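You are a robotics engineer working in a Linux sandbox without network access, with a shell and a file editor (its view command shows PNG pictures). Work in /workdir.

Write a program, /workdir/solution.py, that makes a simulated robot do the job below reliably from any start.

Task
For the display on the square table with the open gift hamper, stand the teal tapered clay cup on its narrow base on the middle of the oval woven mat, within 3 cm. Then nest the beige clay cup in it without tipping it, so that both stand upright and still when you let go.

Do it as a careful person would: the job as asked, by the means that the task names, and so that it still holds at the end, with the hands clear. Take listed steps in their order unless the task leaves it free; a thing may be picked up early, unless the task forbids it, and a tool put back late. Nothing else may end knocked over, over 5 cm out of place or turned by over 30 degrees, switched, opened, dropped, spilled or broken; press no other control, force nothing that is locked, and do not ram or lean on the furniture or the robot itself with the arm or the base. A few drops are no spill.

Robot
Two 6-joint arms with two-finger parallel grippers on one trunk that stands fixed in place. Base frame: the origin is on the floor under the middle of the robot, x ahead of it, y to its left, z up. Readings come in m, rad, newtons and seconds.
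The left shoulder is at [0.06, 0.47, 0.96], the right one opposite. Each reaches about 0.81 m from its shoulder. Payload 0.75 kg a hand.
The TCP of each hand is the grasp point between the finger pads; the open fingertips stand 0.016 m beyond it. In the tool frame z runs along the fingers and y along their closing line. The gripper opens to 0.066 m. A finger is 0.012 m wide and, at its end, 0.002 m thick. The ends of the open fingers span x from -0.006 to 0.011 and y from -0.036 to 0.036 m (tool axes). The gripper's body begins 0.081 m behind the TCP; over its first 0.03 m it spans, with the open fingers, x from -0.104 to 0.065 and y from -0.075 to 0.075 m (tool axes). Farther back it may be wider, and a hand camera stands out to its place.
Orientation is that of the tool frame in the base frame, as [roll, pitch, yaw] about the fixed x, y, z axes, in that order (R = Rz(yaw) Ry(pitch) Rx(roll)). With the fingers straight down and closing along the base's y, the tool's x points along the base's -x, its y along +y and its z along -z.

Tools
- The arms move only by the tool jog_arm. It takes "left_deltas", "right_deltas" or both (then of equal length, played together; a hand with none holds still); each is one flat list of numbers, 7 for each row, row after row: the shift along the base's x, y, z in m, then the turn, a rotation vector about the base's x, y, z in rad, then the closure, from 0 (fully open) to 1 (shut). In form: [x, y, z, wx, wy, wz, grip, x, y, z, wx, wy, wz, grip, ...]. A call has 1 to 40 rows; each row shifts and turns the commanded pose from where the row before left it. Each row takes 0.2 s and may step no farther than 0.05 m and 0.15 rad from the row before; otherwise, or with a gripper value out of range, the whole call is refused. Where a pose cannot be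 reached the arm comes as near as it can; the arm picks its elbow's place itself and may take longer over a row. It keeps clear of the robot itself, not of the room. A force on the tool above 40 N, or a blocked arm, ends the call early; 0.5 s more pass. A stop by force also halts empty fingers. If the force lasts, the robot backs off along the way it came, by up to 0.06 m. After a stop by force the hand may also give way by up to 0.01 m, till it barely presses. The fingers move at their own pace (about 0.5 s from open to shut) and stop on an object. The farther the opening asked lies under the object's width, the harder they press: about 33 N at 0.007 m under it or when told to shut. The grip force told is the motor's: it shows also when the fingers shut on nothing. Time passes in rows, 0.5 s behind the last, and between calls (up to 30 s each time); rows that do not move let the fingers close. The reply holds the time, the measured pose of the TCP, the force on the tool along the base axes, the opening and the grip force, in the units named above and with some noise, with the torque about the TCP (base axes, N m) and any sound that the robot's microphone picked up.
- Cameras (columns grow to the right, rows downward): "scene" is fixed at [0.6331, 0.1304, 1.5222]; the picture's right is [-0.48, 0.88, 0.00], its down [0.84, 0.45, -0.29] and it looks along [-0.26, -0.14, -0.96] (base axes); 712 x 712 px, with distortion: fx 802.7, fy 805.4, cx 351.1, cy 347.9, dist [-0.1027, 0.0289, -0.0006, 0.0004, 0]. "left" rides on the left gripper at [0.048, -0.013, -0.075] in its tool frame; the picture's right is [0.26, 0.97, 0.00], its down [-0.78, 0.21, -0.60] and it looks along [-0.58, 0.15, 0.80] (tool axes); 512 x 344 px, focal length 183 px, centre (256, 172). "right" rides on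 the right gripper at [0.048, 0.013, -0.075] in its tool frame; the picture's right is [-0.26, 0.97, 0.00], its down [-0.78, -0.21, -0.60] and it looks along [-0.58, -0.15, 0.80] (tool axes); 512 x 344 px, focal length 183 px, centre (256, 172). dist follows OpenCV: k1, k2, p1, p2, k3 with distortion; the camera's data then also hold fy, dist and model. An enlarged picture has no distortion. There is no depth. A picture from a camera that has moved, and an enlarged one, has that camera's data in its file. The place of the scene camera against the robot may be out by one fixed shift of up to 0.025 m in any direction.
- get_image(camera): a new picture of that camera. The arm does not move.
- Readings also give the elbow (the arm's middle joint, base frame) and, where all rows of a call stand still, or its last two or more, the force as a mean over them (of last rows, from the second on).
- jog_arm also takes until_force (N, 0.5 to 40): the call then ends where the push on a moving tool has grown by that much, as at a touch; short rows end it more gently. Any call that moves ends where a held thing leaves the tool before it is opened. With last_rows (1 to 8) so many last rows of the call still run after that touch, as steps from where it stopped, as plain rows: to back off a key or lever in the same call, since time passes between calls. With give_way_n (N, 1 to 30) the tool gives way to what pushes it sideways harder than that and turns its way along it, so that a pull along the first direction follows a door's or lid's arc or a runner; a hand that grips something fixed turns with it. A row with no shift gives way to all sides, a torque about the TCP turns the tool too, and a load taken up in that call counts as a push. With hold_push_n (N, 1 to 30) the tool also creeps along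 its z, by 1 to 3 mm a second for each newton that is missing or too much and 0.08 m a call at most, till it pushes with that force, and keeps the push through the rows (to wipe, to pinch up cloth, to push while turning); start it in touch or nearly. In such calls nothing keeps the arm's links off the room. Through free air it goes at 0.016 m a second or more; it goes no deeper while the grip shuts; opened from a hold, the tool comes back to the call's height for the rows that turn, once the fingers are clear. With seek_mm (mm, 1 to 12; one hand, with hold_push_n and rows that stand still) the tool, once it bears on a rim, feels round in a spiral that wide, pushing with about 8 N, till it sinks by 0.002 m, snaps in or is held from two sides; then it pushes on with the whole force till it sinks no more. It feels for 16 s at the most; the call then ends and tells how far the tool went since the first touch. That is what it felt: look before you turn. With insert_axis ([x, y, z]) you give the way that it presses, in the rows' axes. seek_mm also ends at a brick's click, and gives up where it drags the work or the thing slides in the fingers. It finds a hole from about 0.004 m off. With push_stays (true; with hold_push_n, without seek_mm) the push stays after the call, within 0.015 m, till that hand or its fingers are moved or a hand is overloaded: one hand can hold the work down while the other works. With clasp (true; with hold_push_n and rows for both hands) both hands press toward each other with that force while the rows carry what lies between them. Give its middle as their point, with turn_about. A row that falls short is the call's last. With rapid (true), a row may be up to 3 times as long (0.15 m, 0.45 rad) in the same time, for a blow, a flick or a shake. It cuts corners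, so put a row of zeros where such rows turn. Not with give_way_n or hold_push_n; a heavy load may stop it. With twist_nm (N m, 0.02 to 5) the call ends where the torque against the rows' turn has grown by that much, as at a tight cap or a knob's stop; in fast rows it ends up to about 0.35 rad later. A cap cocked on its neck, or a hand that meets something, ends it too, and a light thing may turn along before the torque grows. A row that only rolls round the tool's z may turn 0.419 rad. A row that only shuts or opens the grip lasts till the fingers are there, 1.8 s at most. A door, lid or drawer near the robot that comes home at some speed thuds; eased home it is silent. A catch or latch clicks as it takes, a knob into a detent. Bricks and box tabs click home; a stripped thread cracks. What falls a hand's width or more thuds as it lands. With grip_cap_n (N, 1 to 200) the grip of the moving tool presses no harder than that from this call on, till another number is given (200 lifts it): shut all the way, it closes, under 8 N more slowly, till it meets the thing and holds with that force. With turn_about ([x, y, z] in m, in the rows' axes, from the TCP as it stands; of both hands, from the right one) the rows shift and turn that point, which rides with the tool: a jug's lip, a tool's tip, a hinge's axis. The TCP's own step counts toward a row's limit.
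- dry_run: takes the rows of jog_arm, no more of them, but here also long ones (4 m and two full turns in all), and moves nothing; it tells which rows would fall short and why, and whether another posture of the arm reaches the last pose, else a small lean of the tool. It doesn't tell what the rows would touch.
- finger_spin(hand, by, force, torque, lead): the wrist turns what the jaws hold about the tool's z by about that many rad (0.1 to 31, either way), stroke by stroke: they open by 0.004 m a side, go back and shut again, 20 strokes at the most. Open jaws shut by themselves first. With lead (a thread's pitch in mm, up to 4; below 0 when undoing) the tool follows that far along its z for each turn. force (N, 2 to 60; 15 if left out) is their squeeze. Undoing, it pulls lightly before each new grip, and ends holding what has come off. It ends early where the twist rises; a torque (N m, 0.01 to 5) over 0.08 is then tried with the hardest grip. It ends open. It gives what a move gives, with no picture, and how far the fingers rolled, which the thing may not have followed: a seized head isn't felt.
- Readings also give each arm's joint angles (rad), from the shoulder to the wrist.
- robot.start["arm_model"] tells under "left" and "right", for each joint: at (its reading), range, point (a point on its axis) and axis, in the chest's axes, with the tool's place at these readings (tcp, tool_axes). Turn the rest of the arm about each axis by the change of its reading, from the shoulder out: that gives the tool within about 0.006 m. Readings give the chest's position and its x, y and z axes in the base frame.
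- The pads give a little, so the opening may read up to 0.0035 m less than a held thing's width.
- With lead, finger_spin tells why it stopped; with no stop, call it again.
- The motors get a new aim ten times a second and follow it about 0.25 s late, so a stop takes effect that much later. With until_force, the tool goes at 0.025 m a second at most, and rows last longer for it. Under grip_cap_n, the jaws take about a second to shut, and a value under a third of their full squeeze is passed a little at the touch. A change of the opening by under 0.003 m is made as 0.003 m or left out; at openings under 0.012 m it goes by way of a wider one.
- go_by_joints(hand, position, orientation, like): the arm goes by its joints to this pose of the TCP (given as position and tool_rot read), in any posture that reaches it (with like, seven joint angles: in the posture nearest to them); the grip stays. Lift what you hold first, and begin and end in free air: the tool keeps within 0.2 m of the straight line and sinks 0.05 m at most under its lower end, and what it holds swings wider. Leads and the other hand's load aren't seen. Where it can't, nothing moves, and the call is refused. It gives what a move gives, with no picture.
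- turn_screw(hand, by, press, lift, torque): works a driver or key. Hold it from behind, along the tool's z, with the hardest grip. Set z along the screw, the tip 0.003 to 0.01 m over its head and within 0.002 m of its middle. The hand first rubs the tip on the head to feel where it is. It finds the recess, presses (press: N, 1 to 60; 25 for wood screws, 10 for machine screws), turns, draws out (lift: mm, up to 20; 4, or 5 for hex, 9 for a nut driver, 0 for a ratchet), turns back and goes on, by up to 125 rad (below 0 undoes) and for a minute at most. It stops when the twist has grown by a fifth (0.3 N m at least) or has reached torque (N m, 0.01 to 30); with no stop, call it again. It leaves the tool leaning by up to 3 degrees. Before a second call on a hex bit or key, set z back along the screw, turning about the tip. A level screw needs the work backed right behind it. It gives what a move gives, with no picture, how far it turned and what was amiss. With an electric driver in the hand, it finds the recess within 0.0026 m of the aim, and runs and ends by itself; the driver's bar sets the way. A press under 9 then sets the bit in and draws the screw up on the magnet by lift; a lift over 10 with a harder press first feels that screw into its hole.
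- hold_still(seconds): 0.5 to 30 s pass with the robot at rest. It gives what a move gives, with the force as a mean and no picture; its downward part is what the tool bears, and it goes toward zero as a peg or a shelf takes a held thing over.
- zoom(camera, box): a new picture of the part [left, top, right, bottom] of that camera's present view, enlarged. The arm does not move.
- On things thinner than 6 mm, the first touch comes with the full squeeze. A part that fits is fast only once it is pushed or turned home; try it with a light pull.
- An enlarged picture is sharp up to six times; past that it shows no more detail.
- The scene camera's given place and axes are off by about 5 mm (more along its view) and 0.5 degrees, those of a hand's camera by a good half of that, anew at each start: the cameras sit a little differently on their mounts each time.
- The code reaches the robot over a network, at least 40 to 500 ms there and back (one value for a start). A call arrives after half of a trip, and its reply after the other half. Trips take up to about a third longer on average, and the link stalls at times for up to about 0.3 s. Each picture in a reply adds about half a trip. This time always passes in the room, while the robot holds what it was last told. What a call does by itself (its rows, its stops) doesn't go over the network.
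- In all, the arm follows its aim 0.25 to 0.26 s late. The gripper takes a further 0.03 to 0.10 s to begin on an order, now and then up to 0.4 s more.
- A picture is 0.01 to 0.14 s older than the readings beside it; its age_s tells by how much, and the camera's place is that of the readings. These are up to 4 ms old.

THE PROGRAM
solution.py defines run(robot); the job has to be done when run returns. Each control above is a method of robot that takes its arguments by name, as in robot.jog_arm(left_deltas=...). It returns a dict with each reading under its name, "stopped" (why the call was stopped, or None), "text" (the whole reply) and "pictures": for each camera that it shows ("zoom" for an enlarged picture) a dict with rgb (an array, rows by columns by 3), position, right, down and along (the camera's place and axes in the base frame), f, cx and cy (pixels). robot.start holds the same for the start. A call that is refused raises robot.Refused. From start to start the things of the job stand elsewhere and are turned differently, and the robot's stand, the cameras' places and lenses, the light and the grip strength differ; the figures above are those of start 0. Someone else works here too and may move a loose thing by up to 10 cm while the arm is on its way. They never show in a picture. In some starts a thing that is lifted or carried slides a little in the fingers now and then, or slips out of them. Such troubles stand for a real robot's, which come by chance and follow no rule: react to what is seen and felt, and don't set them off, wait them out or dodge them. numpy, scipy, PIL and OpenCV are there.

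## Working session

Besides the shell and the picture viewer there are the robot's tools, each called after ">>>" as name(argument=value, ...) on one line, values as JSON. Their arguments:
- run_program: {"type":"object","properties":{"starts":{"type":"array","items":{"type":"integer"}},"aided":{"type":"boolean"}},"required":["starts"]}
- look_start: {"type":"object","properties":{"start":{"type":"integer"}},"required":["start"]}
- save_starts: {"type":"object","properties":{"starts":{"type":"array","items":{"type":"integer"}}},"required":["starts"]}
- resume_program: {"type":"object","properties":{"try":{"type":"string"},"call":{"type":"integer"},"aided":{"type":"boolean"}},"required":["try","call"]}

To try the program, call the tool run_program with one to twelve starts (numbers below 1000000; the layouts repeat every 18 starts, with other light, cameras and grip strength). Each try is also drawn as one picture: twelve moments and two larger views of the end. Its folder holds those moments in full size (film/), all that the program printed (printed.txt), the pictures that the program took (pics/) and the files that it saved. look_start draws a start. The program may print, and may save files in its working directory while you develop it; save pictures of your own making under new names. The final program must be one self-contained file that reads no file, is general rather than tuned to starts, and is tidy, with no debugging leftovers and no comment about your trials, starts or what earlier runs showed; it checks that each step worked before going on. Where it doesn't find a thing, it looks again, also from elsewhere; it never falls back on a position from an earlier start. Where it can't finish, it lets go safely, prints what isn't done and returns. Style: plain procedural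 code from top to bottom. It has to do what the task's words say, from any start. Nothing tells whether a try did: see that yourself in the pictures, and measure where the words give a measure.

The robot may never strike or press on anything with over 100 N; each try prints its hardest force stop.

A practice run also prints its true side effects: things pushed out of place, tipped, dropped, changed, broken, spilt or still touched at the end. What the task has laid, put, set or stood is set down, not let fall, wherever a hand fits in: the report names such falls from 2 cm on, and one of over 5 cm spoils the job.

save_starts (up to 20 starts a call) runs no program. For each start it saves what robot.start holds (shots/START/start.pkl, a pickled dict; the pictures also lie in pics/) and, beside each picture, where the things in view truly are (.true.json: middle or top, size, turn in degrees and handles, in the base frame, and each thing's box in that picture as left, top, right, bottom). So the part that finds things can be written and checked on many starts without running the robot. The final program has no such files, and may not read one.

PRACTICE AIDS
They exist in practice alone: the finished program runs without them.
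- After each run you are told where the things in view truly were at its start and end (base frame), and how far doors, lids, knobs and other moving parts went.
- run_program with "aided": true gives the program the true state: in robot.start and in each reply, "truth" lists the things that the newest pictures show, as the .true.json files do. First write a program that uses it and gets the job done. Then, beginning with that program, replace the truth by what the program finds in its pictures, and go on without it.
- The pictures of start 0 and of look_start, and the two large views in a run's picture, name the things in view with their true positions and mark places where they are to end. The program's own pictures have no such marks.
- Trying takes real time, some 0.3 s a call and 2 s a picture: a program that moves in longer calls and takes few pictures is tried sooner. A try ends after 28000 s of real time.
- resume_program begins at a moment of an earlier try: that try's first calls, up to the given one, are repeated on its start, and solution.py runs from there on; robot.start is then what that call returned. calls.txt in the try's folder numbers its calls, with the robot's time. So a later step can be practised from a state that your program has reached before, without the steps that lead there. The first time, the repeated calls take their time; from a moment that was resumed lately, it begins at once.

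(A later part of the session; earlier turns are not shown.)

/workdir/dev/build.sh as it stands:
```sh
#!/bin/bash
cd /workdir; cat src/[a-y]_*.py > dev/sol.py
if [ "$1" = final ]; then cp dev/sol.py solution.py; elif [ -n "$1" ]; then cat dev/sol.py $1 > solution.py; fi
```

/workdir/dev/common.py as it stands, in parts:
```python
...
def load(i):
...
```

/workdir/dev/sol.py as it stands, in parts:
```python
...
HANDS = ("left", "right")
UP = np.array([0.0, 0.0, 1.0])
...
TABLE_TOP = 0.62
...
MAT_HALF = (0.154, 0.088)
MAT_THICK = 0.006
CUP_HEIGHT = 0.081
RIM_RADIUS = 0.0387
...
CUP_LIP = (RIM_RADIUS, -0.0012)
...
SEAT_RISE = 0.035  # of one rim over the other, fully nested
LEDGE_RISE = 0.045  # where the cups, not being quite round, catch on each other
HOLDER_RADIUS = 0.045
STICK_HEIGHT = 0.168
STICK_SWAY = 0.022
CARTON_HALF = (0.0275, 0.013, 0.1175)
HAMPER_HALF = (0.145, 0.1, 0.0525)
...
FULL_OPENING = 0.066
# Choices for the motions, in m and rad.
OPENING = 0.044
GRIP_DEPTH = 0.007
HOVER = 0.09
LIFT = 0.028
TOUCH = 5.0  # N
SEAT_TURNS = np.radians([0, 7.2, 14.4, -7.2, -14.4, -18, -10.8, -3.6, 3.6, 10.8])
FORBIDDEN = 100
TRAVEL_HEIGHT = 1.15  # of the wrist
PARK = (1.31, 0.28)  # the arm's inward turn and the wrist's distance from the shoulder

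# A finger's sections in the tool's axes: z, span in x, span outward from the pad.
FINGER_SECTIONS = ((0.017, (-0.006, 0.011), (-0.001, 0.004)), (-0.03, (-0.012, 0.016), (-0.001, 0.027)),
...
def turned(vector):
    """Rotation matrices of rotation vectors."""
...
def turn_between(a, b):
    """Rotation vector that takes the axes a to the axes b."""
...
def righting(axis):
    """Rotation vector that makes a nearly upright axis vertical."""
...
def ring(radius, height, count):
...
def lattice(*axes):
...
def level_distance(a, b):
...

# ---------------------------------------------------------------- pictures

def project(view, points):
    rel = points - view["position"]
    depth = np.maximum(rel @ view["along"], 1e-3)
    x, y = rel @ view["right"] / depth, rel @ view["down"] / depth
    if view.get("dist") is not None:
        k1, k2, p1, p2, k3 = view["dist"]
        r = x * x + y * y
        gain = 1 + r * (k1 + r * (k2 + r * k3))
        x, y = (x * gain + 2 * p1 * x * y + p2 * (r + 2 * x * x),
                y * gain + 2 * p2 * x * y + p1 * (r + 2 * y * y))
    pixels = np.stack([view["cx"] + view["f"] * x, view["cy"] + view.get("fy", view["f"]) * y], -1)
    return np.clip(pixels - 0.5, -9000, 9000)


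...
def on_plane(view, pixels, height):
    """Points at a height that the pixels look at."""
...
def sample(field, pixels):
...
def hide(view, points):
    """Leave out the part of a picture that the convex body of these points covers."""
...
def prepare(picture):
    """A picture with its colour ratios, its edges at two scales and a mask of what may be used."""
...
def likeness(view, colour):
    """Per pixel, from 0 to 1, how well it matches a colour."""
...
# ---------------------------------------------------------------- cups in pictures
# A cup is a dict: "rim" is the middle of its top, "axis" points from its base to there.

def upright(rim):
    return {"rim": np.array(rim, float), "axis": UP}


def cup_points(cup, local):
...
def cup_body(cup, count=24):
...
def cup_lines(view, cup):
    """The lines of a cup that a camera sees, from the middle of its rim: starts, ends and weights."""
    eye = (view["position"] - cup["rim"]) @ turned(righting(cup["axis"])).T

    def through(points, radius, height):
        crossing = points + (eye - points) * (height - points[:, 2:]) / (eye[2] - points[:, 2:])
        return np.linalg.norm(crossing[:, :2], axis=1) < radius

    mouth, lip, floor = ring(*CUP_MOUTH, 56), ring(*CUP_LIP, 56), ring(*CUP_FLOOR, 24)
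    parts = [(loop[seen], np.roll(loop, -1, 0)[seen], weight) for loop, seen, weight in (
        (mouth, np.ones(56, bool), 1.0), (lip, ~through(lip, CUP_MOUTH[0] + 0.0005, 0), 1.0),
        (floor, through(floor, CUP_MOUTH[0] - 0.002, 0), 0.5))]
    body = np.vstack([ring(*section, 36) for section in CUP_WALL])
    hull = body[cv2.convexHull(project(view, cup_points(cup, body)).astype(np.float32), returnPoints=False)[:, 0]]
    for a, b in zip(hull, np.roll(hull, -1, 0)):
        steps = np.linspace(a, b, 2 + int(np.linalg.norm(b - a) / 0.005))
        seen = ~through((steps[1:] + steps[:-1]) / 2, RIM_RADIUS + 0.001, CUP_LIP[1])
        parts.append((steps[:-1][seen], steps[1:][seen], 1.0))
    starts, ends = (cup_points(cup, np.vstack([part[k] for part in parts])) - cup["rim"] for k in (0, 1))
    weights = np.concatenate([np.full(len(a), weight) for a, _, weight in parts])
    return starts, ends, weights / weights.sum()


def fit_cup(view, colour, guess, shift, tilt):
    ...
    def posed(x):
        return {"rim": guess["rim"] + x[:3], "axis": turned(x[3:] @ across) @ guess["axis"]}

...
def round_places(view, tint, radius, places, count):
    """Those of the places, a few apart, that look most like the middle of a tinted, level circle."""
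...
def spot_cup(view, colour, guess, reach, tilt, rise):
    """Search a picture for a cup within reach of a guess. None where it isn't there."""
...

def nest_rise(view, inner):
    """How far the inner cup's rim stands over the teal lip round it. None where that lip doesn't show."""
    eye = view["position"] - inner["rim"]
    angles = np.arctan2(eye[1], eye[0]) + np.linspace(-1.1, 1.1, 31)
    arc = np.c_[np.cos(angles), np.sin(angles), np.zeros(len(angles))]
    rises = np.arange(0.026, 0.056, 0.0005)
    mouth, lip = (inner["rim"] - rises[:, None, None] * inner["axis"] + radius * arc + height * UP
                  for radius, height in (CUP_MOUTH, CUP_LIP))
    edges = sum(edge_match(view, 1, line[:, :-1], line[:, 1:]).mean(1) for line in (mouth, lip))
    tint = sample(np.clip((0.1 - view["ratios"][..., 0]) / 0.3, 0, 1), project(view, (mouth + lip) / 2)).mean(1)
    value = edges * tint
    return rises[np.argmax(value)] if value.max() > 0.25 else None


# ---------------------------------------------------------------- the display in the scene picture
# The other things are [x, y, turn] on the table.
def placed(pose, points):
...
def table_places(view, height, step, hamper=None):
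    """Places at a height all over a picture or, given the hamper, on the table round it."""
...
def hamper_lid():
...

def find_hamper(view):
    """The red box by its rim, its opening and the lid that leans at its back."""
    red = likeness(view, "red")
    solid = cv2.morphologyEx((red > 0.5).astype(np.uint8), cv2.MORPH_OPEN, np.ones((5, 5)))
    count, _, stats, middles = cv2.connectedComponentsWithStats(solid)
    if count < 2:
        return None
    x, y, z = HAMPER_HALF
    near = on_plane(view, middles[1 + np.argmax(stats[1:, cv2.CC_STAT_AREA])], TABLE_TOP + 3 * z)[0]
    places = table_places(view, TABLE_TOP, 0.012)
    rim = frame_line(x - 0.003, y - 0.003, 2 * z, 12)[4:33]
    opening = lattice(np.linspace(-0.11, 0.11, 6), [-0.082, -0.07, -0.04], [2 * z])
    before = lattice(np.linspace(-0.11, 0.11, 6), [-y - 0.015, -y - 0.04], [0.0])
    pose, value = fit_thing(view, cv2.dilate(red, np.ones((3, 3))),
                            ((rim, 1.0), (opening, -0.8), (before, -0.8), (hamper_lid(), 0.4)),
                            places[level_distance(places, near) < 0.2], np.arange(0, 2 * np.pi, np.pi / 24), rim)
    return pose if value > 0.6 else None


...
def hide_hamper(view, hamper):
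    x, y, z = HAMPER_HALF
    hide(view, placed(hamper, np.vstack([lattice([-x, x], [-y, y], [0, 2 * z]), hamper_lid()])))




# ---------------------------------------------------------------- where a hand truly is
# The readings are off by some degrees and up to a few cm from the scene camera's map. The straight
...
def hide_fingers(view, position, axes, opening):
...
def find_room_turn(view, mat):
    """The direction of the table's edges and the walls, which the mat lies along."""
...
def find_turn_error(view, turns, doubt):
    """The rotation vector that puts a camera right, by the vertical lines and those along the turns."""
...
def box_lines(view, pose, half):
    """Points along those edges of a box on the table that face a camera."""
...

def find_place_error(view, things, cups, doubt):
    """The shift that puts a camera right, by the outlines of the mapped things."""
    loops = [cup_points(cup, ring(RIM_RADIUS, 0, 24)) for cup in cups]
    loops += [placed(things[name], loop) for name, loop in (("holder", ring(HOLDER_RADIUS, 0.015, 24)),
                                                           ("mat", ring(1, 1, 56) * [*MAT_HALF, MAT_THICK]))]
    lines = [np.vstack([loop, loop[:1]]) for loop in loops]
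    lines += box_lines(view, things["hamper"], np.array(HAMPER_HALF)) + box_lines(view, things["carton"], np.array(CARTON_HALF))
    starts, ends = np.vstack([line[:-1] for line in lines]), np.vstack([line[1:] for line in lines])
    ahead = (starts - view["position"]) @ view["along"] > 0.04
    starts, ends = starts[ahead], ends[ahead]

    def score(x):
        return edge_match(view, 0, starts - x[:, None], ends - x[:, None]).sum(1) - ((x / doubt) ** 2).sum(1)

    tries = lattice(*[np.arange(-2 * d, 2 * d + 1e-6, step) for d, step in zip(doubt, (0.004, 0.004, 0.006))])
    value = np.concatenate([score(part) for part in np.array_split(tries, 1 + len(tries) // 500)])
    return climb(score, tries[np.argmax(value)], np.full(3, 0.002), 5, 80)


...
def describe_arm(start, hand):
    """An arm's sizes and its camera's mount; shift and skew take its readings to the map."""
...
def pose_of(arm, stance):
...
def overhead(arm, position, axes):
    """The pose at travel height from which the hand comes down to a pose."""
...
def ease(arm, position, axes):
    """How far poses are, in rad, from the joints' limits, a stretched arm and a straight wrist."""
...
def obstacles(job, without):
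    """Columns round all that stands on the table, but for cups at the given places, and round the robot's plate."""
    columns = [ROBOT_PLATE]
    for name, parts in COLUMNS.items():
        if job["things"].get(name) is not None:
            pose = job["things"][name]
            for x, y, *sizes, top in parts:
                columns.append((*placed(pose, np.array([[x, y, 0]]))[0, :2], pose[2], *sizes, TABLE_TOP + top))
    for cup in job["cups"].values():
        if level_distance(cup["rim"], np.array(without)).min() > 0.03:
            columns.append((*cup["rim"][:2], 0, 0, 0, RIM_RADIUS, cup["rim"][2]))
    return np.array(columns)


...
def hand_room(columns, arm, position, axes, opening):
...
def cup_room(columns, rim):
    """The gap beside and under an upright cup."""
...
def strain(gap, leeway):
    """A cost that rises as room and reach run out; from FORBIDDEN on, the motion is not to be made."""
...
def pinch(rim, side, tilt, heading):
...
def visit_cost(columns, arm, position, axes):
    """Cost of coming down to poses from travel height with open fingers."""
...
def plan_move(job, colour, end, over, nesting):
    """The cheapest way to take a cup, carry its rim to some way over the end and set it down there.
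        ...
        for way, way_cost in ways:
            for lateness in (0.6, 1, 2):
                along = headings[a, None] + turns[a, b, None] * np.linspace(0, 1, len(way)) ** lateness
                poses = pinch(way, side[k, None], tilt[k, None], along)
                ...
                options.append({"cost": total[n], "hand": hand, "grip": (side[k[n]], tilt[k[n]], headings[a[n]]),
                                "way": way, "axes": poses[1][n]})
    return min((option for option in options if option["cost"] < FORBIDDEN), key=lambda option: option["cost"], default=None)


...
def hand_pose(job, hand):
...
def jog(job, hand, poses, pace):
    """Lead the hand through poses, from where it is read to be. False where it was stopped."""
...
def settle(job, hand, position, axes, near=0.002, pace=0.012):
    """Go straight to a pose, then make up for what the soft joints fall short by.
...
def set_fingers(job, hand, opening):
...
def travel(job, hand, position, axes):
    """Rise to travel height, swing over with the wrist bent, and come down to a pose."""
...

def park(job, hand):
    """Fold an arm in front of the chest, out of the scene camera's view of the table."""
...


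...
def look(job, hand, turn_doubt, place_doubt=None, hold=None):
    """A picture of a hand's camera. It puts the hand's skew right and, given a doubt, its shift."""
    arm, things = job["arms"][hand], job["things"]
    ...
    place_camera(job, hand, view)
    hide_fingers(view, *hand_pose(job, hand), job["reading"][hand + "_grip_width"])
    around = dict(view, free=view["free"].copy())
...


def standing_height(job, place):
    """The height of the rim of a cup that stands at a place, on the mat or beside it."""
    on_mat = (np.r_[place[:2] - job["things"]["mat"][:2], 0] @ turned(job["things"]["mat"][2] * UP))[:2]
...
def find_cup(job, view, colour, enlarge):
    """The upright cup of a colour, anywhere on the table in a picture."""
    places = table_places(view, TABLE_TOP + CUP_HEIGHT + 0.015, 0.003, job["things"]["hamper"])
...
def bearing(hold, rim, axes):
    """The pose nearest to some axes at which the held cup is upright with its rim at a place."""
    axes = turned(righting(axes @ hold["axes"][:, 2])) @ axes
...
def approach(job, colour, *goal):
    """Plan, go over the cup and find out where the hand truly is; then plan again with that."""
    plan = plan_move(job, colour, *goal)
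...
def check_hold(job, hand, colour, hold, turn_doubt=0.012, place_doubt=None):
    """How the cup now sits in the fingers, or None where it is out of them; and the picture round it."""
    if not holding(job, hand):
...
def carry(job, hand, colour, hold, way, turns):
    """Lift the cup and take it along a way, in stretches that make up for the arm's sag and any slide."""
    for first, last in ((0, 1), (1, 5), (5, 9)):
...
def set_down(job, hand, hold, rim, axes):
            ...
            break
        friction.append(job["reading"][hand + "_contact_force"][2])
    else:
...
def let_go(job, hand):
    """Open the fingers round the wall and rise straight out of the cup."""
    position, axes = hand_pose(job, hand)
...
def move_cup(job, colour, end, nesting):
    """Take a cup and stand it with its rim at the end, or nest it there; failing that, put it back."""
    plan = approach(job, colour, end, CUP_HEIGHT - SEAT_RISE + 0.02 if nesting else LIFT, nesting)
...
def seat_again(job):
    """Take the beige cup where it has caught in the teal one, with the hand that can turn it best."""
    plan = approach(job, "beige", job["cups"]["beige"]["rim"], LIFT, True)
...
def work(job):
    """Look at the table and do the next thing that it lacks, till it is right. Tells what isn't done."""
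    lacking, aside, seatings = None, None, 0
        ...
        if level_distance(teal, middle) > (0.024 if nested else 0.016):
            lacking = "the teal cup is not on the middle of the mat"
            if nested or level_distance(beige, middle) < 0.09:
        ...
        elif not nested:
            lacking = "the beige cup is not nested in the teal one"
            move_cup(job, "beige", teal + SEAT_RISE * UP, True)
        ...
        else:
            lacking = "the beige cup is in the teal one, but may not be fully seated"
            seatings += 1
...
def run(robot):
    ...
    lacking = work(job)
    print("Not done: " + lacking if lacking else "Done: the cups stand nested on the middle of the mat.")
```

View /workdir/view/z.png

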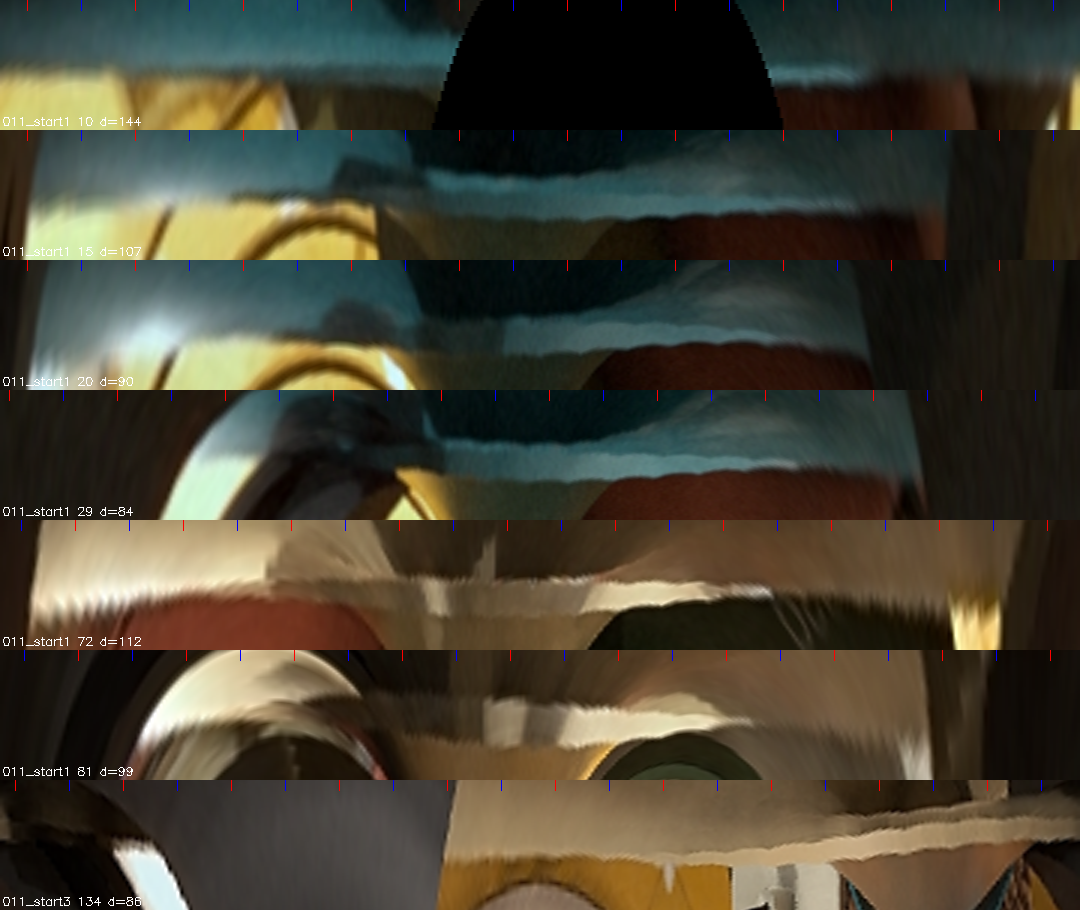

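```bash
cd /workdir && python - <<'EOF'
import re
p='src/b_see.py'; s=open(p).read()
a=s.index('def nest_rise'); b=s.index('# ---------------------------------------------------------------- the display in the scene picture')
s=s[:a]+s[b:]
s=s.replace('''# A cup is a dict: "rim" is the middle of its top, "axis" points from its base to there.

def upright(rim):
    return {"rim": np.array(rim, float), "axis": UP}
''','''# A cup is a dict: "rim" is the middle of its top, "axis" points from its base to there,
# and "shown" is how far down its wall can be seen.

def upright(rim, shown=CUP_HEIGHT):
    return {"rim": np.array(rim, float), "axis": UP, "shown": shown}
''')
s=s.replace('''        seen = ~through((steps[1:] + steps[:-1]) / 2, RIM_RADIUS + 0.001, CUP_LIP[1])
''','''        middles = (steps[1:] + steps[:-1]) / 2
        seen = ~through(middles, RIM_RADIUS + 0.001, CUP_LIP[1]) & (middles[:, 2] > -cup["shown"] - 0.001)
''')
s=s.replace('''return {"rim": guess["rim"] + x[:3], "axis": turned(x[3:] @ across) @ guess["axis"]}''','''return dict(guess, rim=guess["rim"] + x[:3], axis=turned(x[3:] @ across) @ guess["axis"])''')
s=s.replace('''hamper_lid()])))




''','''hamper_lid()])))


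''')
a=s.index('def find_place_error'); b=s.index('    starts, ends = np.vstack([line[:-1] for line in lines])')
s=s[:a]+'''def find_place_error(view, things, cups, doubt):
    """The shift that puts a camera right, by the outlines of the mapped things."""
    loops = [cup_points(cup, ring(RIM_RADIUS, 0, 24)) for cup in cups]
    for name, loop in (("holder", ring(HOLDER_RADIUS, 0.015, 24)), ("mat", ring(1, 1, 56) * [*MAT_HALF, MAT_THICK])):
        loops += [placed(things[name], loop)] if name in things else []
    lines = [np.vstack([loop, loop[:1]]) for loop in loops]
    for name, half in (("hamper", HAMPER_HALF), ("carton", CARTON_HALF)):
        lines += box_lines(view, things[name], np.array(half)) if name in things else []
'''+s[b:]
open(p,'w').write(s)
p='src/c_plan.py'; s=open(p).read()
s=s.replace('''        if job["things"].get(name) is not None:
''','''        if name in job["things"]:
''')
s=s.replace('''"way": way, "axes": poses[1][n]})''','''"way": way, "axes": poses[1][n], "heading": along[n, -1]})''')
open(p,'w').write(s)
p='src/a_head.py'; s=open(p).read()
s=s.replace('''SEAT_TURNS = np.radians([0, 7.2, 14.4, -7.2, -14.4, -18, -10.8, -3.6, 3.6, 10.8])
''','''SEAT_STEP = FACET / 5
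''')
s=s.replace('''LEDGE_RISE = 0.045  # where the cups, not being quite round, catch on each other
''','''LEDGE_RISE = 0.045  # where the cups, not being quite round, catch on each other
FACET = np.radians(36)  # the turn after which their walls match again
''')
s=s.replace('''PARK = (1.31, 0.28)  # the arm's inward turn and the wrist's distance from the shoulder
''','''PARK = (1.31, 0.28)  # the arm's inward turn and the wrist's distance from the shoulder
LOOKOUTS = ((1.0, 0.4), (0.45, 0.45), (0.8, 0.54))
''')
open(p,'w').write(s)
EOF
cat > src/e_job.py <<'EOF'


# ---------------------------------------------------------------- looking

def enlarged(job, around):
    """The scene camera's enlargement round a place."""
    scene = job["scene"]
    half = 0.075 * scene["f"] / np.linalg.norm(around - scene["position"])
    middle = project(scene, around).clip(half, np.array(scene["free"].shape[::-1]) - half)
    box = np.r_[middle - half, middle + half].round().astype(int).tolist()
    picture = job["robot"].zoom(camera="scene", box=box)["pictures"]["zoom"]
    scale = 240 / picture["rgb"].shape[1]
    rgb = cv2.resize(picture["rgb"], None, fx=scale, fy=scale, interpolation=cv2.INTER_AREA)
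    return prepare(dict(picture, rgb=rgb, **{key: picture[key] * scale for key in ("f", "fy", "cx", "cy") if key in picture}))


def place_camera(job, hand, view):
    position, axes = hand_pose(job, hand)
    place, view["right"], view["down"], view["along"] = job["arms"][hand]["mount"] @ axes.T
    view["position"] = position + place


def look(job, hand, turn_doubt, place_doubt=None, hold=None):
    """A picture of a hand's camera. It puts the hand's skew right and, given a doubt, its shift."""
    arm, things = job["arms"][hand], job["things"]
    view = prepare(job["robot"].get_image(camera=hand)["pictures"][hand])
    place_camera(job, hand, view)
    hide_fingers(view, *hand_pose(job, hand), job["reading"][hand + "_grip_width"])
    around = dict(view, free=view["free"].copy())
    if hold:
        hide(around, cup_body(in_room(hold, *hand_pose(job, hand))))
    plain = dict(around, free=around["free"].copy())
    for cup in job["cups"].values():
        hide(plain, cup_body(cup))
    if "mat" in things:
        hide(plain, placed(things["mat"], ring(1, 0, 24) * [*MAT_HALF, 0]))
    turn, support = find_turn_error(plain, job["turns"].values(), max(turn_doubt, 0.02))
    if support > 30:
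        arm["skew"] = turned(turn / (1 + 0.02 / support / turn_doubt ** 2)) @ arm["skew"]
    if place_doubt and things:
        place_camera(job, hand, around)
        shift, match = find_place_error(around, things, job["cups"].values(), np.array([place_doubt, place_doubt, 0.004]))
        if match > 30:
            arm["shift"] = (arm["shift"] + shift).clip([-0.07, -0.07, -0.012], [0.07, 0.07, 0.012])
    place_camera(job, hand, view)
    return view


def standing_height(job, place):
    """The height of the rim of a cup that stands at a place, on the mat or beside it."""
    on_mat = (np.r_[place[:2] - job["things"]["mat"][:2], 0] @ turned(job["things"]["mat"][2] * UP))[:2]
    return TABLE_TOP + CUP_HEIGHT + MAT_THICK * (np.linalg.norm(on_mat / (np.array(MAT_HALF) + 0.01)) < 1)


def rim_at(view, cup, height):
    """Where a cup's rim would be at another height, to look the same to a camera."""
    return on_plane(view, project(view, cup["rim"]), height)[0]


def find_cup(job, view, colour):
    """The upright cup of a colour, anywhere on the table in a picture."""
    places = table_places(view, TABLE_TOP + CUP_HEIGHT + 0.015, 0.003, job["things"]["hamper"])
    for place, _ in round_places(view, likeness(view, colour), RIM_RADIUS - 0.001, places, 2):
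        cup = spot_cup(enlarged(job, place) if view is job["scene"] else view, colour, upright(place), 0.01, 0.03, 0.025)
        if cup:
            return upright(rim_at(view, cup, standing_height(job, cup["rim"])))
    return None


def add_to_map(job, view):
    """Search a picture for what the map lacks; all things are sought anew in the scene camera's."""
    things, cups = job["things"], job["cups"]
    for name, find in (("hamper", find_hamper), ("mat", find_mat), ("carton", find_carton), ("holder", find_holder)):
        if view is job["scene"] or name not in things:
            pose = find(view, things.get("hamper"))
            things.update({} if pose is None else {name: pose})
        if name == "hamper" and name in things:
            hide_hamper(view, things[name])
            job["turns"][name] = things[name][2]
    if "hamper" not in things or "mat" not in things:
        return
    if view is job["scene"]:
        job["turns"]["room"] = find_room_turn(view, things["mat"])
    for colour in {"teal", "beige"} - set(cups):
        cup = find_cup(job, view, colour)
        cups.update({colour: cup} if cup else {})
    if "beige" in cups and job["teal at"] is not None:
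        rise = SEAT_RISE if job["seated"] else LEDGE_RISE
        inner = rim_at(view, cups["beige"], job["teal at"][2] + rise)
        if level_distance(inner, cups["teal"]["rim"] if "teal" in cups else job["teal at"]) < 0.04:
            cups.update(beige=upright(inner, SEAT_RISE), teal=upright(inner - rise * UP))
    if "teal" in cups:
        job["teal at"] = cups["teal"]["rim"]


def unmapped(job):
    return [name for name in ("hamper", "mat", "carton", "holder", "teal", "beige") if name not in {**job["things"], **job["cups"]}]


def survey(job):
    """Map the table from the scene camera, and from the hands' cameras where that misses something."""
    for hand in HANDS:
        park(job, hand)
    job.update(working=None, cups={}, scene=prepare(job["robot"].get_image(camera="scene")["pictures"]["scene"]))
    job["things"].pop("mat", None)
    add_to_map(job, job["scene"])
    for hand in HANDS:
        for lookout in LOOKOUTS:
            if unmapped(job) and travel(job, hand, *high_pose(job["arms"][hand], *lookout)):
                add_to_map(job, look(job, hand, 0.06, 0.025))
        park(job, hand)


# ---------------------------------------------------------------- handling a cup
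# A hold is a cup in the tool's axes.

def in_hand(cup, position, axes):
    return dict(cup, rim=(cup["rim"] - position) @ axes, axis=cup["axis"] @ axes)


def in_room(hold, position, axes):
    return dict(hold, rim=position + axes @ hold["rim"], axis=axes @ hold["axis"])


def bearing(hold, rim, axes):
    """The pose nearest to some axes at which the held cup is upright with its rim at a place."""
    axes = turned(righting(axes @ hold["axis"])) @ axes
    return rim - axes @ hold["rim"], axes


def holding(job, hand):
    return job["arms"][hand]["closure"] == 1 and job["reading"][hand + "_grip_width"] > 0.0012


def approach(job, colour, *goal):
    """Plan, go over the cup and find out where the hand truly is; then plan again with that."""
    plan = plan_move(job, colour, *goal)
    for _ in range(3):
        if plan is None:
            break
        hand, grip = plan["hand"], plan["grip"]
        position, axes = pinch(job["cups"][colour]["rim"], *grip)
        job["arms"][hand]["closure"] = 1 - OPENING / FULL_OPENING
        if not (park(job, HANDS[hand == "left"]) and travel(job, hand, overhead(job["arms"][hand], position, axes), axes)):
            return None
        look(job, hand, 0.06, 0.025)
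        job["working"] = hand
        plan, planned = plan_move(job, colour, *goal), plan
        if plan and plan["hand"] == hand and plan["grip"] == grip:
            return plan
    return plan and planned


def come_down(job, hand, colour, grip):
    """Bring the open fingers down round a cup's wall, in stages. The cup, or None where it isn't or doesn't stay as mapped."""
    cup = job["cups"][colour]
    for height, place_doubt, leeway in ((HOVER, 0.01, 0.018), (0.055, None, 0.009), (0.03, None, 0.007), (0.004, None, 0.007)):
        position, axes = pinch(cup["rim"], *grip)
        if not settle(job, hand, position + height * UP, axes, 0.002 + 0.06 * height, 0.012 + 0.2 * height):
            return None
        view = look(job, hand, 0.025 if place_doubt else 0.012, place_doubt)
        seen = spot_cup(view, colour, cup, leeway, 0.012, 0.018 if place_doubt else 0.006)
        if seen is None or level_distance(seen["rim"], cup["rim"]) > leeway:
            return None
        cup = dict(seen, axis=UP)
    return cup


def grasp(job, hand, cup, grip):
    """Pinch the wall that the fingers stand round. The hold, or None where they hold nothing."""
    if settle(job, hand, *pinch(cup["rim"], *grip)):
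        set_fingers(job, hand, 0.0)
    return in_hand(upright(cup["rim"]), *hand_pose(job, hand)) if holding(job, hand) else None


def check_hold(job, hand, colour, hold, turn_doubt=0.012, place_doubt=None):
    """How the cup now sits in the fingers, or None where it is out of them; and the picture round it."""
    if not holding(job, hand):
        return None, None
    view = look(job, hand, turn_doubt, place_doubt, hold)
    pose = hand_pose(job, hand)
    guess = in_room(hold, *pose)
    cup = spot_cup(view, colour, guess, 0.008, 0.08, 0.009) or spot_cup(view, colour, guess, 0.02, 0.3, 0.018) or guess
    hide(view, cup_body(cup))
    return in_hand(cup, *pose), view


def carry(job, hand, colour, hold, way, turns):
    """Lift the cup and take it along a way, in stretches that make up for the arm's sag and any slide."""
    for first, last in ((0, 1), (1, 5), (5, 9)):
        poses = [bearing(hold, rim, axes) for rim, axes in zip(way[first:last], turns[first:last])]
        arrived = jog(job, hand, poses, 0.02) and settle(job, hand, *poses[-1], 0.005)
        hold, _ = check_hold(job, hand, colour, hold, 0.025, 0.008 if last == 9 else None)
        if hold is None or not arrived:
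            return hold, False
    return hold, True


def press_down(job, hand, push):
    job["reading"] = job["robot"].jog_arm(**{hand + "_deltas": [0, 0, -0.0012, 0, 0, 0, 1] * 30}, until_force=push)


def set_down(job, hand, hold, rim, axes):
    """Lower the held cup over a place of its rim till it bears on something. Tells how high over it the rim then is."""
    position, axes = bearing(hold, rim, axes)
    friction = []
    for height in (0.018, 0.009):
        settle(job, hand, position + height * UP, axes, 0.003)
        friction.append(job["reading"][hand + "_contact_force"][2])
    for push in (min(TOUCH + max(friction) - friction[-1], 20), TOUCH):
        if holding(job, hand):
            press_down(job, hand, push)
        if hand_pose(job, hand)[0][2] < position[2] + 0.007:
            break
    return hand_pose(job, hand)[0][2] - position[2]


def let_go(job, hand):
    """Open the fingers round the wall and rise straight out of the cup."""
    position, axes = hand_pose(job, hand)
    if job["arms"][hand]["closure"] == 1:
        set_fingers(job, hand, LOOSE)
    settle(job, hand, position + 0.05 * UP, axes, 0.012, 0.015)
    set_fingers(job, hand, OPENING)


def find_under(job, hand, hold, axes):
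    """The hold, and the teal cup as seen past the held one from the nearby places that show most of its rim."""
    teal, arm = job["cups"]["teal"], job["arms"][hand]
    hold, view = check_hold(job, hand, "beige", hold)
    if hold is None:
        return None, None
    here = in_room(hold, *hand_pose(job, hand))["rim"]
    rims = teal["rim"] + lattice(*[np.linspace(-0.05, 0.05, 11)] * 2, [OVER_RIM])
    shown = sample(view["free"], project(view, (teal["rim"] + here - rims)[:, None] + ring(RIM_RADIUS, 0, 36))).mean(1)
    positions, axes = bearing(hold, rims, axes)
    columns, all_axes = obstacles(job, [teal["rim"]]), np.broadcast_to(axes, (len(rims), 3, 3))
    gap = np.minimum(hand_room(columns, arm, positions, all_axes, 0.0), cup_room(columns, rims))
    cost = 0.1 * strain(gap, ease(arm, positions, all_axes)) + 6 * level_distance(rims, teal["rim"]) - 2 * shown.clip(max=0.6)
    for _ in range(2):
        k = np.argmin(cost)
        settle(job, hand, positions[k], axes, 0.005)
        hold, view = check_hold(job, hand, "beige", hold)
        seen = hold and spot_cup(view, "teal", teal, 0.02, 0.012, 0.018)
        if seen or hold is None:
            break
        cost += level_distance(rims, rims[k]) < 0.025
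    return hold, seen


def seat_headings(job, hand, rim, grip):
    """Headings of a grip that try the beige cup at all its turns in the teal one, as far as room and reach allow."""
    side, tilt, heading = grip
    turns = SEAT_STEP * np.arange(-4, 5)
    costs = visit_cost(obstacles(job, [rim]), job["arms"][hand], *pinch(rim + SEAT_RISE * UP, side, tilt, heading + turns))
    best = min(range(5), key=lambda k: costs[k:k + 5].clip(max=10).sum() + 0.05 * min(k, 4 - k))
    steps = sorted(range(best, best + 5), key=lambda k: abs(k - 4) + 5 * ((k < 4) == (best < 2) and k != 4))
    return [heading + turns[k] for k in steps if costs[k] <= max(costs[4] + 0.5, 2)]


def nest(job, hand, hold, teal, grip):
    """Lower the beige cup into the teal one, whose rim is given, and loosen the grip so that it settles.

    Where it has only caught on the wall, take it again, ease it up and try it at another turn.
    Tells whether it was seated, and the hold where the cup is still in the fingers.
    """
    ledge, cup = teal + LEDGE_RISE * UP, None
    for heading in seat_headings(job, hand, teal, grip):
        hold = grasp(job, hand, cup, grip) if cup else hold
        for grip in (grip, (*grip[:2], heading)):
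            axes = pinch(ledge, *grip)[1]
            if hold:
                settle(job, hand, *bearing(hold, ledge + EASE_UP * UP, axes), 0.005)
        hold = hold and check_hold(job, hand, "beige", hold, 0.005)[0]
        if hold is None or set_down(job, hand, hold, ledge, axes) > 0.012:
            return False, hold
        guess = in_room(hold, *hand_pose(job, hand))["rim"]
        set_fingers(job, hand, LOOSE)
        cup = spot_cup(look(job, hand, 0.005), "beige", upright([*guess[:2], ledge[2] - 0.005], SEAT_RISE), 0.01, 0.03, 0.012)
        if cup is None or cup["rim"][2] < ledge[2] - 0.6 * (LEDGE_RISE - SEAT_RISE):
            return bool(cup), None
        ledge = np.r_[cup["rim"][:2], (ledge[2] + cup["rim"][2]) / 2]
    return False, None


def put_back(job, hand, colour, hold, plan, rim):
    """Take a held cup back along its way and stand it where its rim was."""
    here = in_room(hold, *hand_pose(job, hand))["rim"]
    steps = np.linspace(np.argmin(level_distance(plan["way"], here)), 0, 9).round().astype(int)
    way = np.vstack([[*here[:2], plan["way"][steps[0], 2]], plan["way"][steps[1:]]])
    hold, _ = carry(job, hand, colour, hold, way, plan["axes"][steps])
    if hold:
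        set_down(job, hand, hold, rim, plan["axes"][0])


def move_cup(job, colour, end, nesting):
    """Take a cup and stand it with its rim at the end, or nest it there; failing that, put it back."""
    plan = approach(job, colour, end, OVER_RIM - SEAT_RISE if nesting else LIFT, nesting)
    if plan is None:
        return
    hand, axes = plan["hand"], plan["axes"][-1]
    cup = come_down(job, hand, colour, plan["grip"])
    hold, arrived = cup and grasp(job, hand, cup, plan["grip"]), False
    if hold:
        job["seated"] = False
        plan["way"][:3] += np.linspace(1, 0, 3, endpoint=False)[:, None] * (cup["rim"] - job["cups"].pop(colour)["rim"])
        hold, arrived = carry(job, hand, colour, hold, plan["way"], plan["axes"])
    if arrived and nesting:
        hold, teal = find_under(job, hand, hold, axes)
        if teal and settle(job, hand, *bearing(hold, teal["rim"] + OVER_RIM * UP, axes), 0.003):
            job["seated"], hold = nest(job, hand, hold, teal["rim"], (*plan["grip"][:2], plan["heading"]))
    elif arrived and set_down(job, hand, hold, end, axes) < 0.012:
        hold = None
    if hold and holding(job, hand):
        put_back(job, hand, colour, hold, plan, cup["rim"])
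    let_go(job, hand)


def seat_again(job):
    """Take the beige cup where it has caught in the teal one, with the hand that can turn it best."""
    plan = approach(job, "beige", job["cups"]["beige"]["rim"], LIFT, True)
    if plan is None:
        return
    cup = come_down(job, plan["hand"], "beige", plan["grip"])
    hold = cup and grasp(job, plan["hand"], cup, plan["grip"])
    if hold:
        job["seated"], _ = nest(job, plan["hand"], hold, cup["rim"] - LEDGE_RISE * UP, plan["grip"])
    let_go(job, plan["hand"])


# ---------------------------------------------------------------- the job

def work(job):
    """Look at the table and do the next thing that it lacks, till it is right. Tells what isn't done."""
    lacking, aside, misses, seatings = None, None, 0, 0
    for _ in range(14):
        survey(job)
        if unmapped(job):
            lacking, misses = "not found: " + ", ".join(unmapped(job)), misses + 1
            if misses > 2:
                break
            continue
        teal, beige = job["cups"]["teal"]["rim"], job["cups"]["beige"]["rim"]
        middle = np.r_[job["things"]["mat"][:2], TABLE_TOP + MAT_THICK + CUP_HEIGHT]
        nested = level_distance(teal, beige) < 0.01
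        aside = beige if aside is None else aside
        if level_distance(teal, middle) > (0.023 if nested else 0.014):
            lacking = "the teal cup is not on the middle of the mat"
            if nested or level_distance(beige, middle) < 0.09:
                move_cup(job, "beige", aside, False)
            else:
                move_cup(job, "teal", middle, False)
        elif not nested:
            lacking = "the beige cup is not nested in the teal one"
            move_cup(job, "beige", teal + SEAT_RISE * UP, True)
        elif job["seated"]:
            return None
        else:
            lacking, seatings = "the beige cup is in the teal one, but may not be fully seated", seatings + 1
            if seatings > 4:
                break
            seat_again(job)
    return lacking


def run(robot):
    job = {"robot": robot, "reading": robot.start, "things": {}, "cups": {}, "turns": {}, "teal at": None, "seated": False,
           "working": None, "arms": {hand: describe_arm(robot.start, hand) for hand in HANDS}}
    lacking = work(job)
    print("Not done: " + lacking if lacking else "Done: the cups stand nested on the middle of the mat.")
EOF
python - <<'EOF'
p='/workdir/src/d_move.py'; s=open(p).read()
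a=s.index('def park')
s=s[:a]+'''def high_pose(arm, inward, out):
    """A pose over all that is on the table, by the arm's inward turn and the wrist's distance from the shoulder."""
    return pose_of(arm, np.array([-np.sign(arm["shoulder"][1]) * inward, out, TRAVEL_HEIGHT + 0.03, 0, 1.2, 0]))


def park(job, hand):
    """Fold an arm in front of the chest, out of the scene camera's view of the table."""
    position, axes = high_pose(job["arms"][hand], *PARK)
    return np.linalg.norm(hand_pose(job, hand)[0] - position) < 0.04 or travel(job, hand, position, axes)
'''
open(p,'w').write(s)
p='/workdir/src/a_head.py'; s=open(p).read()
s=s.replace('''OPENING = 0.044
''','''OPENING = 0.044
LOOSE = 0.03
''').replace('''LIFT = 0.028
''','''LIFT = 0.028
OVER_RIM = 0.101  # of the beige rim over the teal one, to pass clear of it
EASE_UP = 0.022
''')
open(p,'w').write(s)
p='/workdir/src/b_see.py'; s=open(p).read()
s=s.replace('def find_hamper(view):','def find_hamper(view, _):')
open(p,'w').write(s)
EOF
bash dev/build.sh; cd dev; python - <<'EOF'
from common import *
import sol as S
np.set_printoptions(suppress=True,precision=3,linewidth=200)
d,th=load(0)
arm=S.describe_arm(d,'left'); print(arm)
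for l in (S.PARK,)+S.LOOKOUTS:
    p,a=S.high_pose(arm,*l); m=arm['mount']@a.T; print(l,p,'cam',p+m[0],'along',m[3],'ease',S.ease(arm,p,a))
for i in range(18):
    d,th=load(i); print(i,[(t['centre'],t['yaw']) for t in th if t['name']=='display table'])
EOF
```

```text
{'shoulder': array([0.06, 0.47, 0.96]), 'upper': np.float64(0.3058040876116603), 'fore': np.float64(0.3000558281386982), 'palm': np.float64(0.19971354485862994), 'mount': array([[ 0.048, -0.012, -0.074],
       [ 0.257,  0.966, -0.001],
       [-0.775,  0.205, -0.598],
       [-0.577,  0.154,  0.802]]), 'shift': array([0., 0., 0.]), 'skew': array([[1., 0., 0.],
       [0., 1., 0.],
       [0., 0., 1.]]), 'closure': 0.0}
(1.31, 0.28) [0.136 0.184 0.981] cam [0.111 0.233 1.051] along [ 0.314 -0.579 -0.752] ease 0.56
(1.0, 0.4) [0.292 0.108 0.982] cam [0.25  0.151 1.049] along [ 0.502 -0.497 -0.708] ease 0.95
(0.45, 0.45) [0.505 0.255 0.985] cam [0.442 0.272 1.047] along [ 0.733 -0.183 -0.655] ease 0.7436857943650451
(0.8, 0.54) [0.5   0.016 1.003] cam [0.438 0.063 1.046] along [ 0.725 -0.526 -0.445] ease 0.08611781012662698
0 []
1 []
2 []
3 []
4 [([0.617, -0.082, 0.31], -135.0)]
5 []
6 []
7 [([0.58, -0.017, 0.31], -135.0)]
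8 []
9 []
10 []
11 []
12 []
13 [([0.586, -0.011, 0.31], -135.0)]
14 []
15 []
16 []
17 []
```

```bash
cd /workdir && python - <<'EOF'
p='src/e_job.py'; s=open(p).read()
s=s.replace("key=lambda k: abs(k - 4) + 5 * ((k < 4) == (best < 2) and k != 4))","key=lambda k: (k < 4, abs(k - 4)))")
open(p,'w').write(s)
p='src/d_move.py'; s=open(p).read()
s=s.replace('''def high_pose(arm, inward, out):
    """A pose over all that is on the table, by the arm's inward turn and the wrist's distance from the shoulder."""
    return pose_of(arm, np.array([-np.sign(arm["shoulder"][1]) * inward, out, TRAVEL_HEIGHT + 0.03, 0, 1.2, 0]))
''','''def high_pose(arm, inward, out, bend):
    return pose_of(arm, np.array([-np.sign(arm["shoulder"][1]) * inward, out, TRAVEL_HEIGHT + 0.03, 0, bend, 0]))
''')
open(p,'w').write(s)
p='src/a_head.py'; s=open(p).read()
s=s.replace('''PARK = (1.31, 0.28)  # the arm's inward turn and the wrist's distance from the shoulder
LOOKOUTS = ((1.0, 0.4), (0.45, 0.45), (0.8, 0.54))
''','''PARK = (1.31, 0.28, 1.2)  # the arm's inward turn, the wrist's distance from the shoulder and its bend
LOOKOUTS = ((0.95, 0.42, 1.4), (0.65, 0.51, 1.75))
''')
open(p,'w').write(s)
EOF
cat > dev/shim.py <<'EOF'


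# ======== development wrapper
import pickle as _pk, time as _time, traceback as _tb
np.set_printoptions(suppress=True, linewidth=200, precision=4)
_LOG, _TXT, _BRIEF = [], [], []
_ST = {"truth": [], "n": 0, "clock": 0}
def _say(*a): _TXT.append(" ".join(map(str, a)).replace("np.float64", ""))
def _note(s): _BRIEF.append(s); _say("  **", s)
def _cups():
    return [t for t in _ST["truth"] if t["name"] == "clay cup"]
class _Spy:
    def __init__(self, robot):
        self.r, self.start, self.Refused = robot, robot.start, robot.Refused
        self.last = robot.start
    def __getattr__(self, name):
        def call(**k):
            r = getattr(self.r, name)(**k)
            _ST["n"] += 1
            _LOG.append((_ST["n"], name, k, r))
            if name == "jog_arm":
                for h in HANDS:
                    if h + "_deltas" in k:
                        rows = np.reshape(k[h + "_deltas"], (-1, 7))
                        want = np.array(self.last[h + "_position"]) + rows[:, :3].sum(0)
                        R = Rotation.from_euler("xyz", self.last[h + "_tool_rot"])
                        for w in rows[:, 3:6]: R = Rotation.from_rotvec(w) * R
                        e = (Rotation.from_euler("xyz", r[h + "_tool_rot"]) * R.inv()).as_rotvec()
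                        snd = [l for l in r["text"].split("\n") if "sound" in l or "heard" in l or "thud" in l]
                        _say("#%d %.1fs %s %d rows d=%s -> %s err %s deg %s F %s w %.4f/%.0fN %s" % (_ST["n"], r["clock"], h[0], len(rows), (1000 * rows[:, :3].sum(0)).round(0), r[h + "_position"],
                              (1000 * (r[h + "_position"] - want)).round(0), np.degrees(e).round(0), r[h + "_contact_force"], r[h + "_grip_width"], r[h + "_grasp_force"], r["stopped"] or ""), *snd)
                        if snd or (r["stopped"] and "until_force" not in k): _note("#%d!%s" % (_ST["n"], (str(r["stopped"]) + " ".join(snd))[:50]))
                        _ST["clock"] = r["clock"]
            if "clock" in r and "left_position" in r: self.last = r
            if r.get("truth") is not None and r.get("pictures"):
                _ST["truth"] = r["truth"]
                _say("#%d %s %s" % (_ST["n"], name, k.get("camera")), *["%s t%s y%.0f" % (t["centre"], t["tilt"], t["yaw"]) for t in _cups()])
            elif r.get("pictures"): _say("#%d %s %s" % (_ST["n"], name, k.get("camera")))
            return r
        return call
_spot = spot_cup
def spot_cup(view, colour, guess, *a, **k):
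    c = _spot(view, colour, guess, *a, **k)
    _LOG.append((_ST["n"], "spot", dict(colour=colour, guess=guess, a=a, k=k, free=np.packbits(view["free"] > 0.5), position=view["position"]), c))
    if c is None: _note("#%d no-%s" % (_ST["n"], colour))
    else: _say("    spot", colour, "rim", c["rim"], "moved", (1000 * (c["rim"] - guess["rim"])).round(1), "tilt", np.degrees(-righting(c["axis"]))[:2].round(1),
                "val %.2f seen %.2f sharp %.2f tint %.2f" % (c["value"], c["seen"], c["sharp"], c["tint"]))
    return c
_plan = plan_move
def plan_move(job, colour, *a, **k):
    p = _plan(job, colour, *a, **k)
    _say("    plan", colour, p and ("cost %.2f" % p["cost"], p["hand"], p["grip"][0], np.degrees(p["grip"][1:]).round(), "turn %.0f" % np.degrees(turn_between(p["axes"][0], p["axes"][-1])[2]), p["way"][[0, 4, -1]].round(3).tolist()))
    if p is None: _note("NOPLAN")
    return p
_come = come_down
def come_down(job, hand, colour, grip):
    c = _come(job, hand, colour, grip); _note("%s:%s%.0f%s" % (colour, hand[0], np.degrees(grip[1]), "" if c else " lost")); return c
_survey = survey
def survey(job, *a, **k):
    o = _survey(job, *a, **k)
    _note("S")
    _say("    survey", {n: v.round(3).tolist() for n, v in job["things"].items()}, {n: c["rim"].round(3).tolist() for n, c in job["cups"].items()}, job["turns"])
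    return o
_fte, _fpe, _look = find_turn_error, find_place_error, look
def find_turn_error(view, *a):
    r = _fte(view, *a); _ST["note"] = "turn %s (%.0f)" % (np.degrees(r[0]).round(1), r[1]); return r
def find_place_error(view, *a):
    r = _fpe(view, *a); _ST["note"] += " place %s (%.0f)" % ((1000 * r[0]).round(), r[1]); return r
def look(job, hand, *a, **k):
    v = _look(job, hand, *a, **k); arm = job["arms"][hand]
    _say("    look", _ST["note"], "=> skew", np.degrees(Rotation.from_matrix(arm["skew"]).as_rotvec()).round(1), "shift", (1000 * arm["shift"]).round())
    _LOG.append((_ST["n"], "look", dict(hand=hand, a=a, k=k), dict(cam={q: v[q] for q in ("position", "right", "down", "along")}, pose=hand_pose(job, hand), width=job["reading"][hand + "_grip_width"], things=dict(job["things"]), cups=dict(job["cups"]), turns=dict(job["turns"]))))
    return v
_set_down = set_down
def set_down(job, hand, hold, rim, axes):
    r = _set_down(job, hand, hold, rim, axes)
    job["robot"].get_image(camera=hand)
    _say("    SETDOWN aim", rim, "high %.1f" % (1000 * r)); _note("d%+.0f" % (1000 * r))
    return r
_run = run
def run(robot):
    t0 = _time.process_time()
    try: _run(_Spy(robot))
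    except Exception: print("CRASH", _tb.format_exc())
    print(" ".join(_BRIEF), "| %.0fs %d calls cpu %.0f" % (_ST["clock"], _ST["n"], _time.process_time() - t0))
    open("log.txt", "w").write("\n".join(_TXT) + "\n")
    _pk.dump([(0, "start", {}, robot.start)] + _LOG, open("log.pkl", "wb"))
EOF
bash dev/build.sh dev/shim.py; cd dev; python - <<'EOF'
from common import *
import sol as S, time
np.set_printoptions(suppress=True,precision=3,linewidth=200)
d,th=load(0)
arm=S.describe_arm(d,'left')
for l in (S.PARK,)+S.LOOKOUTS:
    p,a=S.high_pose(arm,*l); m=arm['mount']@a.T; print(l,p,'cam',p+m[0],'along',m[3],'ease',S.ease(arm,p,a))
EOF
python -m pyflakes sol.py 2>/dev/null; cat t_scene.py
```

```text
(1.31, 0.28, 1.2) [0.136 0.184 0.981] cam [0.111 0.233 1.051] along [ 0.314 -0.579 -0.752] ease 0.56
(0.95, 0.42, 1.4) [0.301 0.132 0.98 ] cam [0.265 0.163 1.056] along [ 0.449 -0.363 -0.817] ease 0.75
(0.65, 0.51, 1.75) [0.436 0.184 0.984] cam [0.402 0.194 1.066] along [ 0.426 -0.13  -0.895] ease 0.3074572213632464
from common import *
import sol as S, time
np.set_printoptions(suppress=True,linewidth=200,precision=1)
ft=S.fit_thing; VAL=[]
def ft2(*a):
    r=ft(*a); VAL.append(r[1]); return r
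S.fit_thing=ft2
L=[int(x) for x in sys.argv[1:]] or STARTS
for i in L:
    d,th,p=scene_true(i); N=named(th); W=N['W']; t0=time.time()
    v=S.prepare(p); o=[]
    def err(pose,c,yaw,per):
        if pose is None: return '   none   '
        return '%4.0f mm %3.0f'%(1000*np.linalg.norm(pose[:2]-c[:2]),(np.degrees(pose[2])-yaw+per/2)%per-per/2)
    h=S.find_hamper(v); o.append('hamper '+err(h,W(.15,.19,0),N['yaw']+33,360))
    if h is not None: S.hide_hamper(v,h)
    m=S.find_mat(v,h); o.append('mat '+err(m,W(0,0,0),N['yaw'],180))
    c=S.find_carton(v,h); o.append('carton '+err(c,W(-.093,.247,0),N['yaw']-8,180))
    c=S.find_holder(v,h); o.append('holder '+err(c,W(-.106,.027,0),0,1))
    for col in('teal','beige'):
        b=S.round_places(v,S.likeness(v,col),0.037,S.table_places(v,0.701,0.003,h),6)
        ds=[np.linalg.norm(q[:2]-N[col]['centre'][:2]) for q,_ in b]
        other=max([val for (q,val),dd in zip(b,ds) if dd>0.03]+[0])
        o.append('%s %3.0f %.2f/%.2f'%(col,1000*ds[0],b[0][1],other))
    print(i,' | '.join(o),'%.1fs'%(time.time()-t0),['%.2f'%x for x in VAL[-3:]],flush=True)
```

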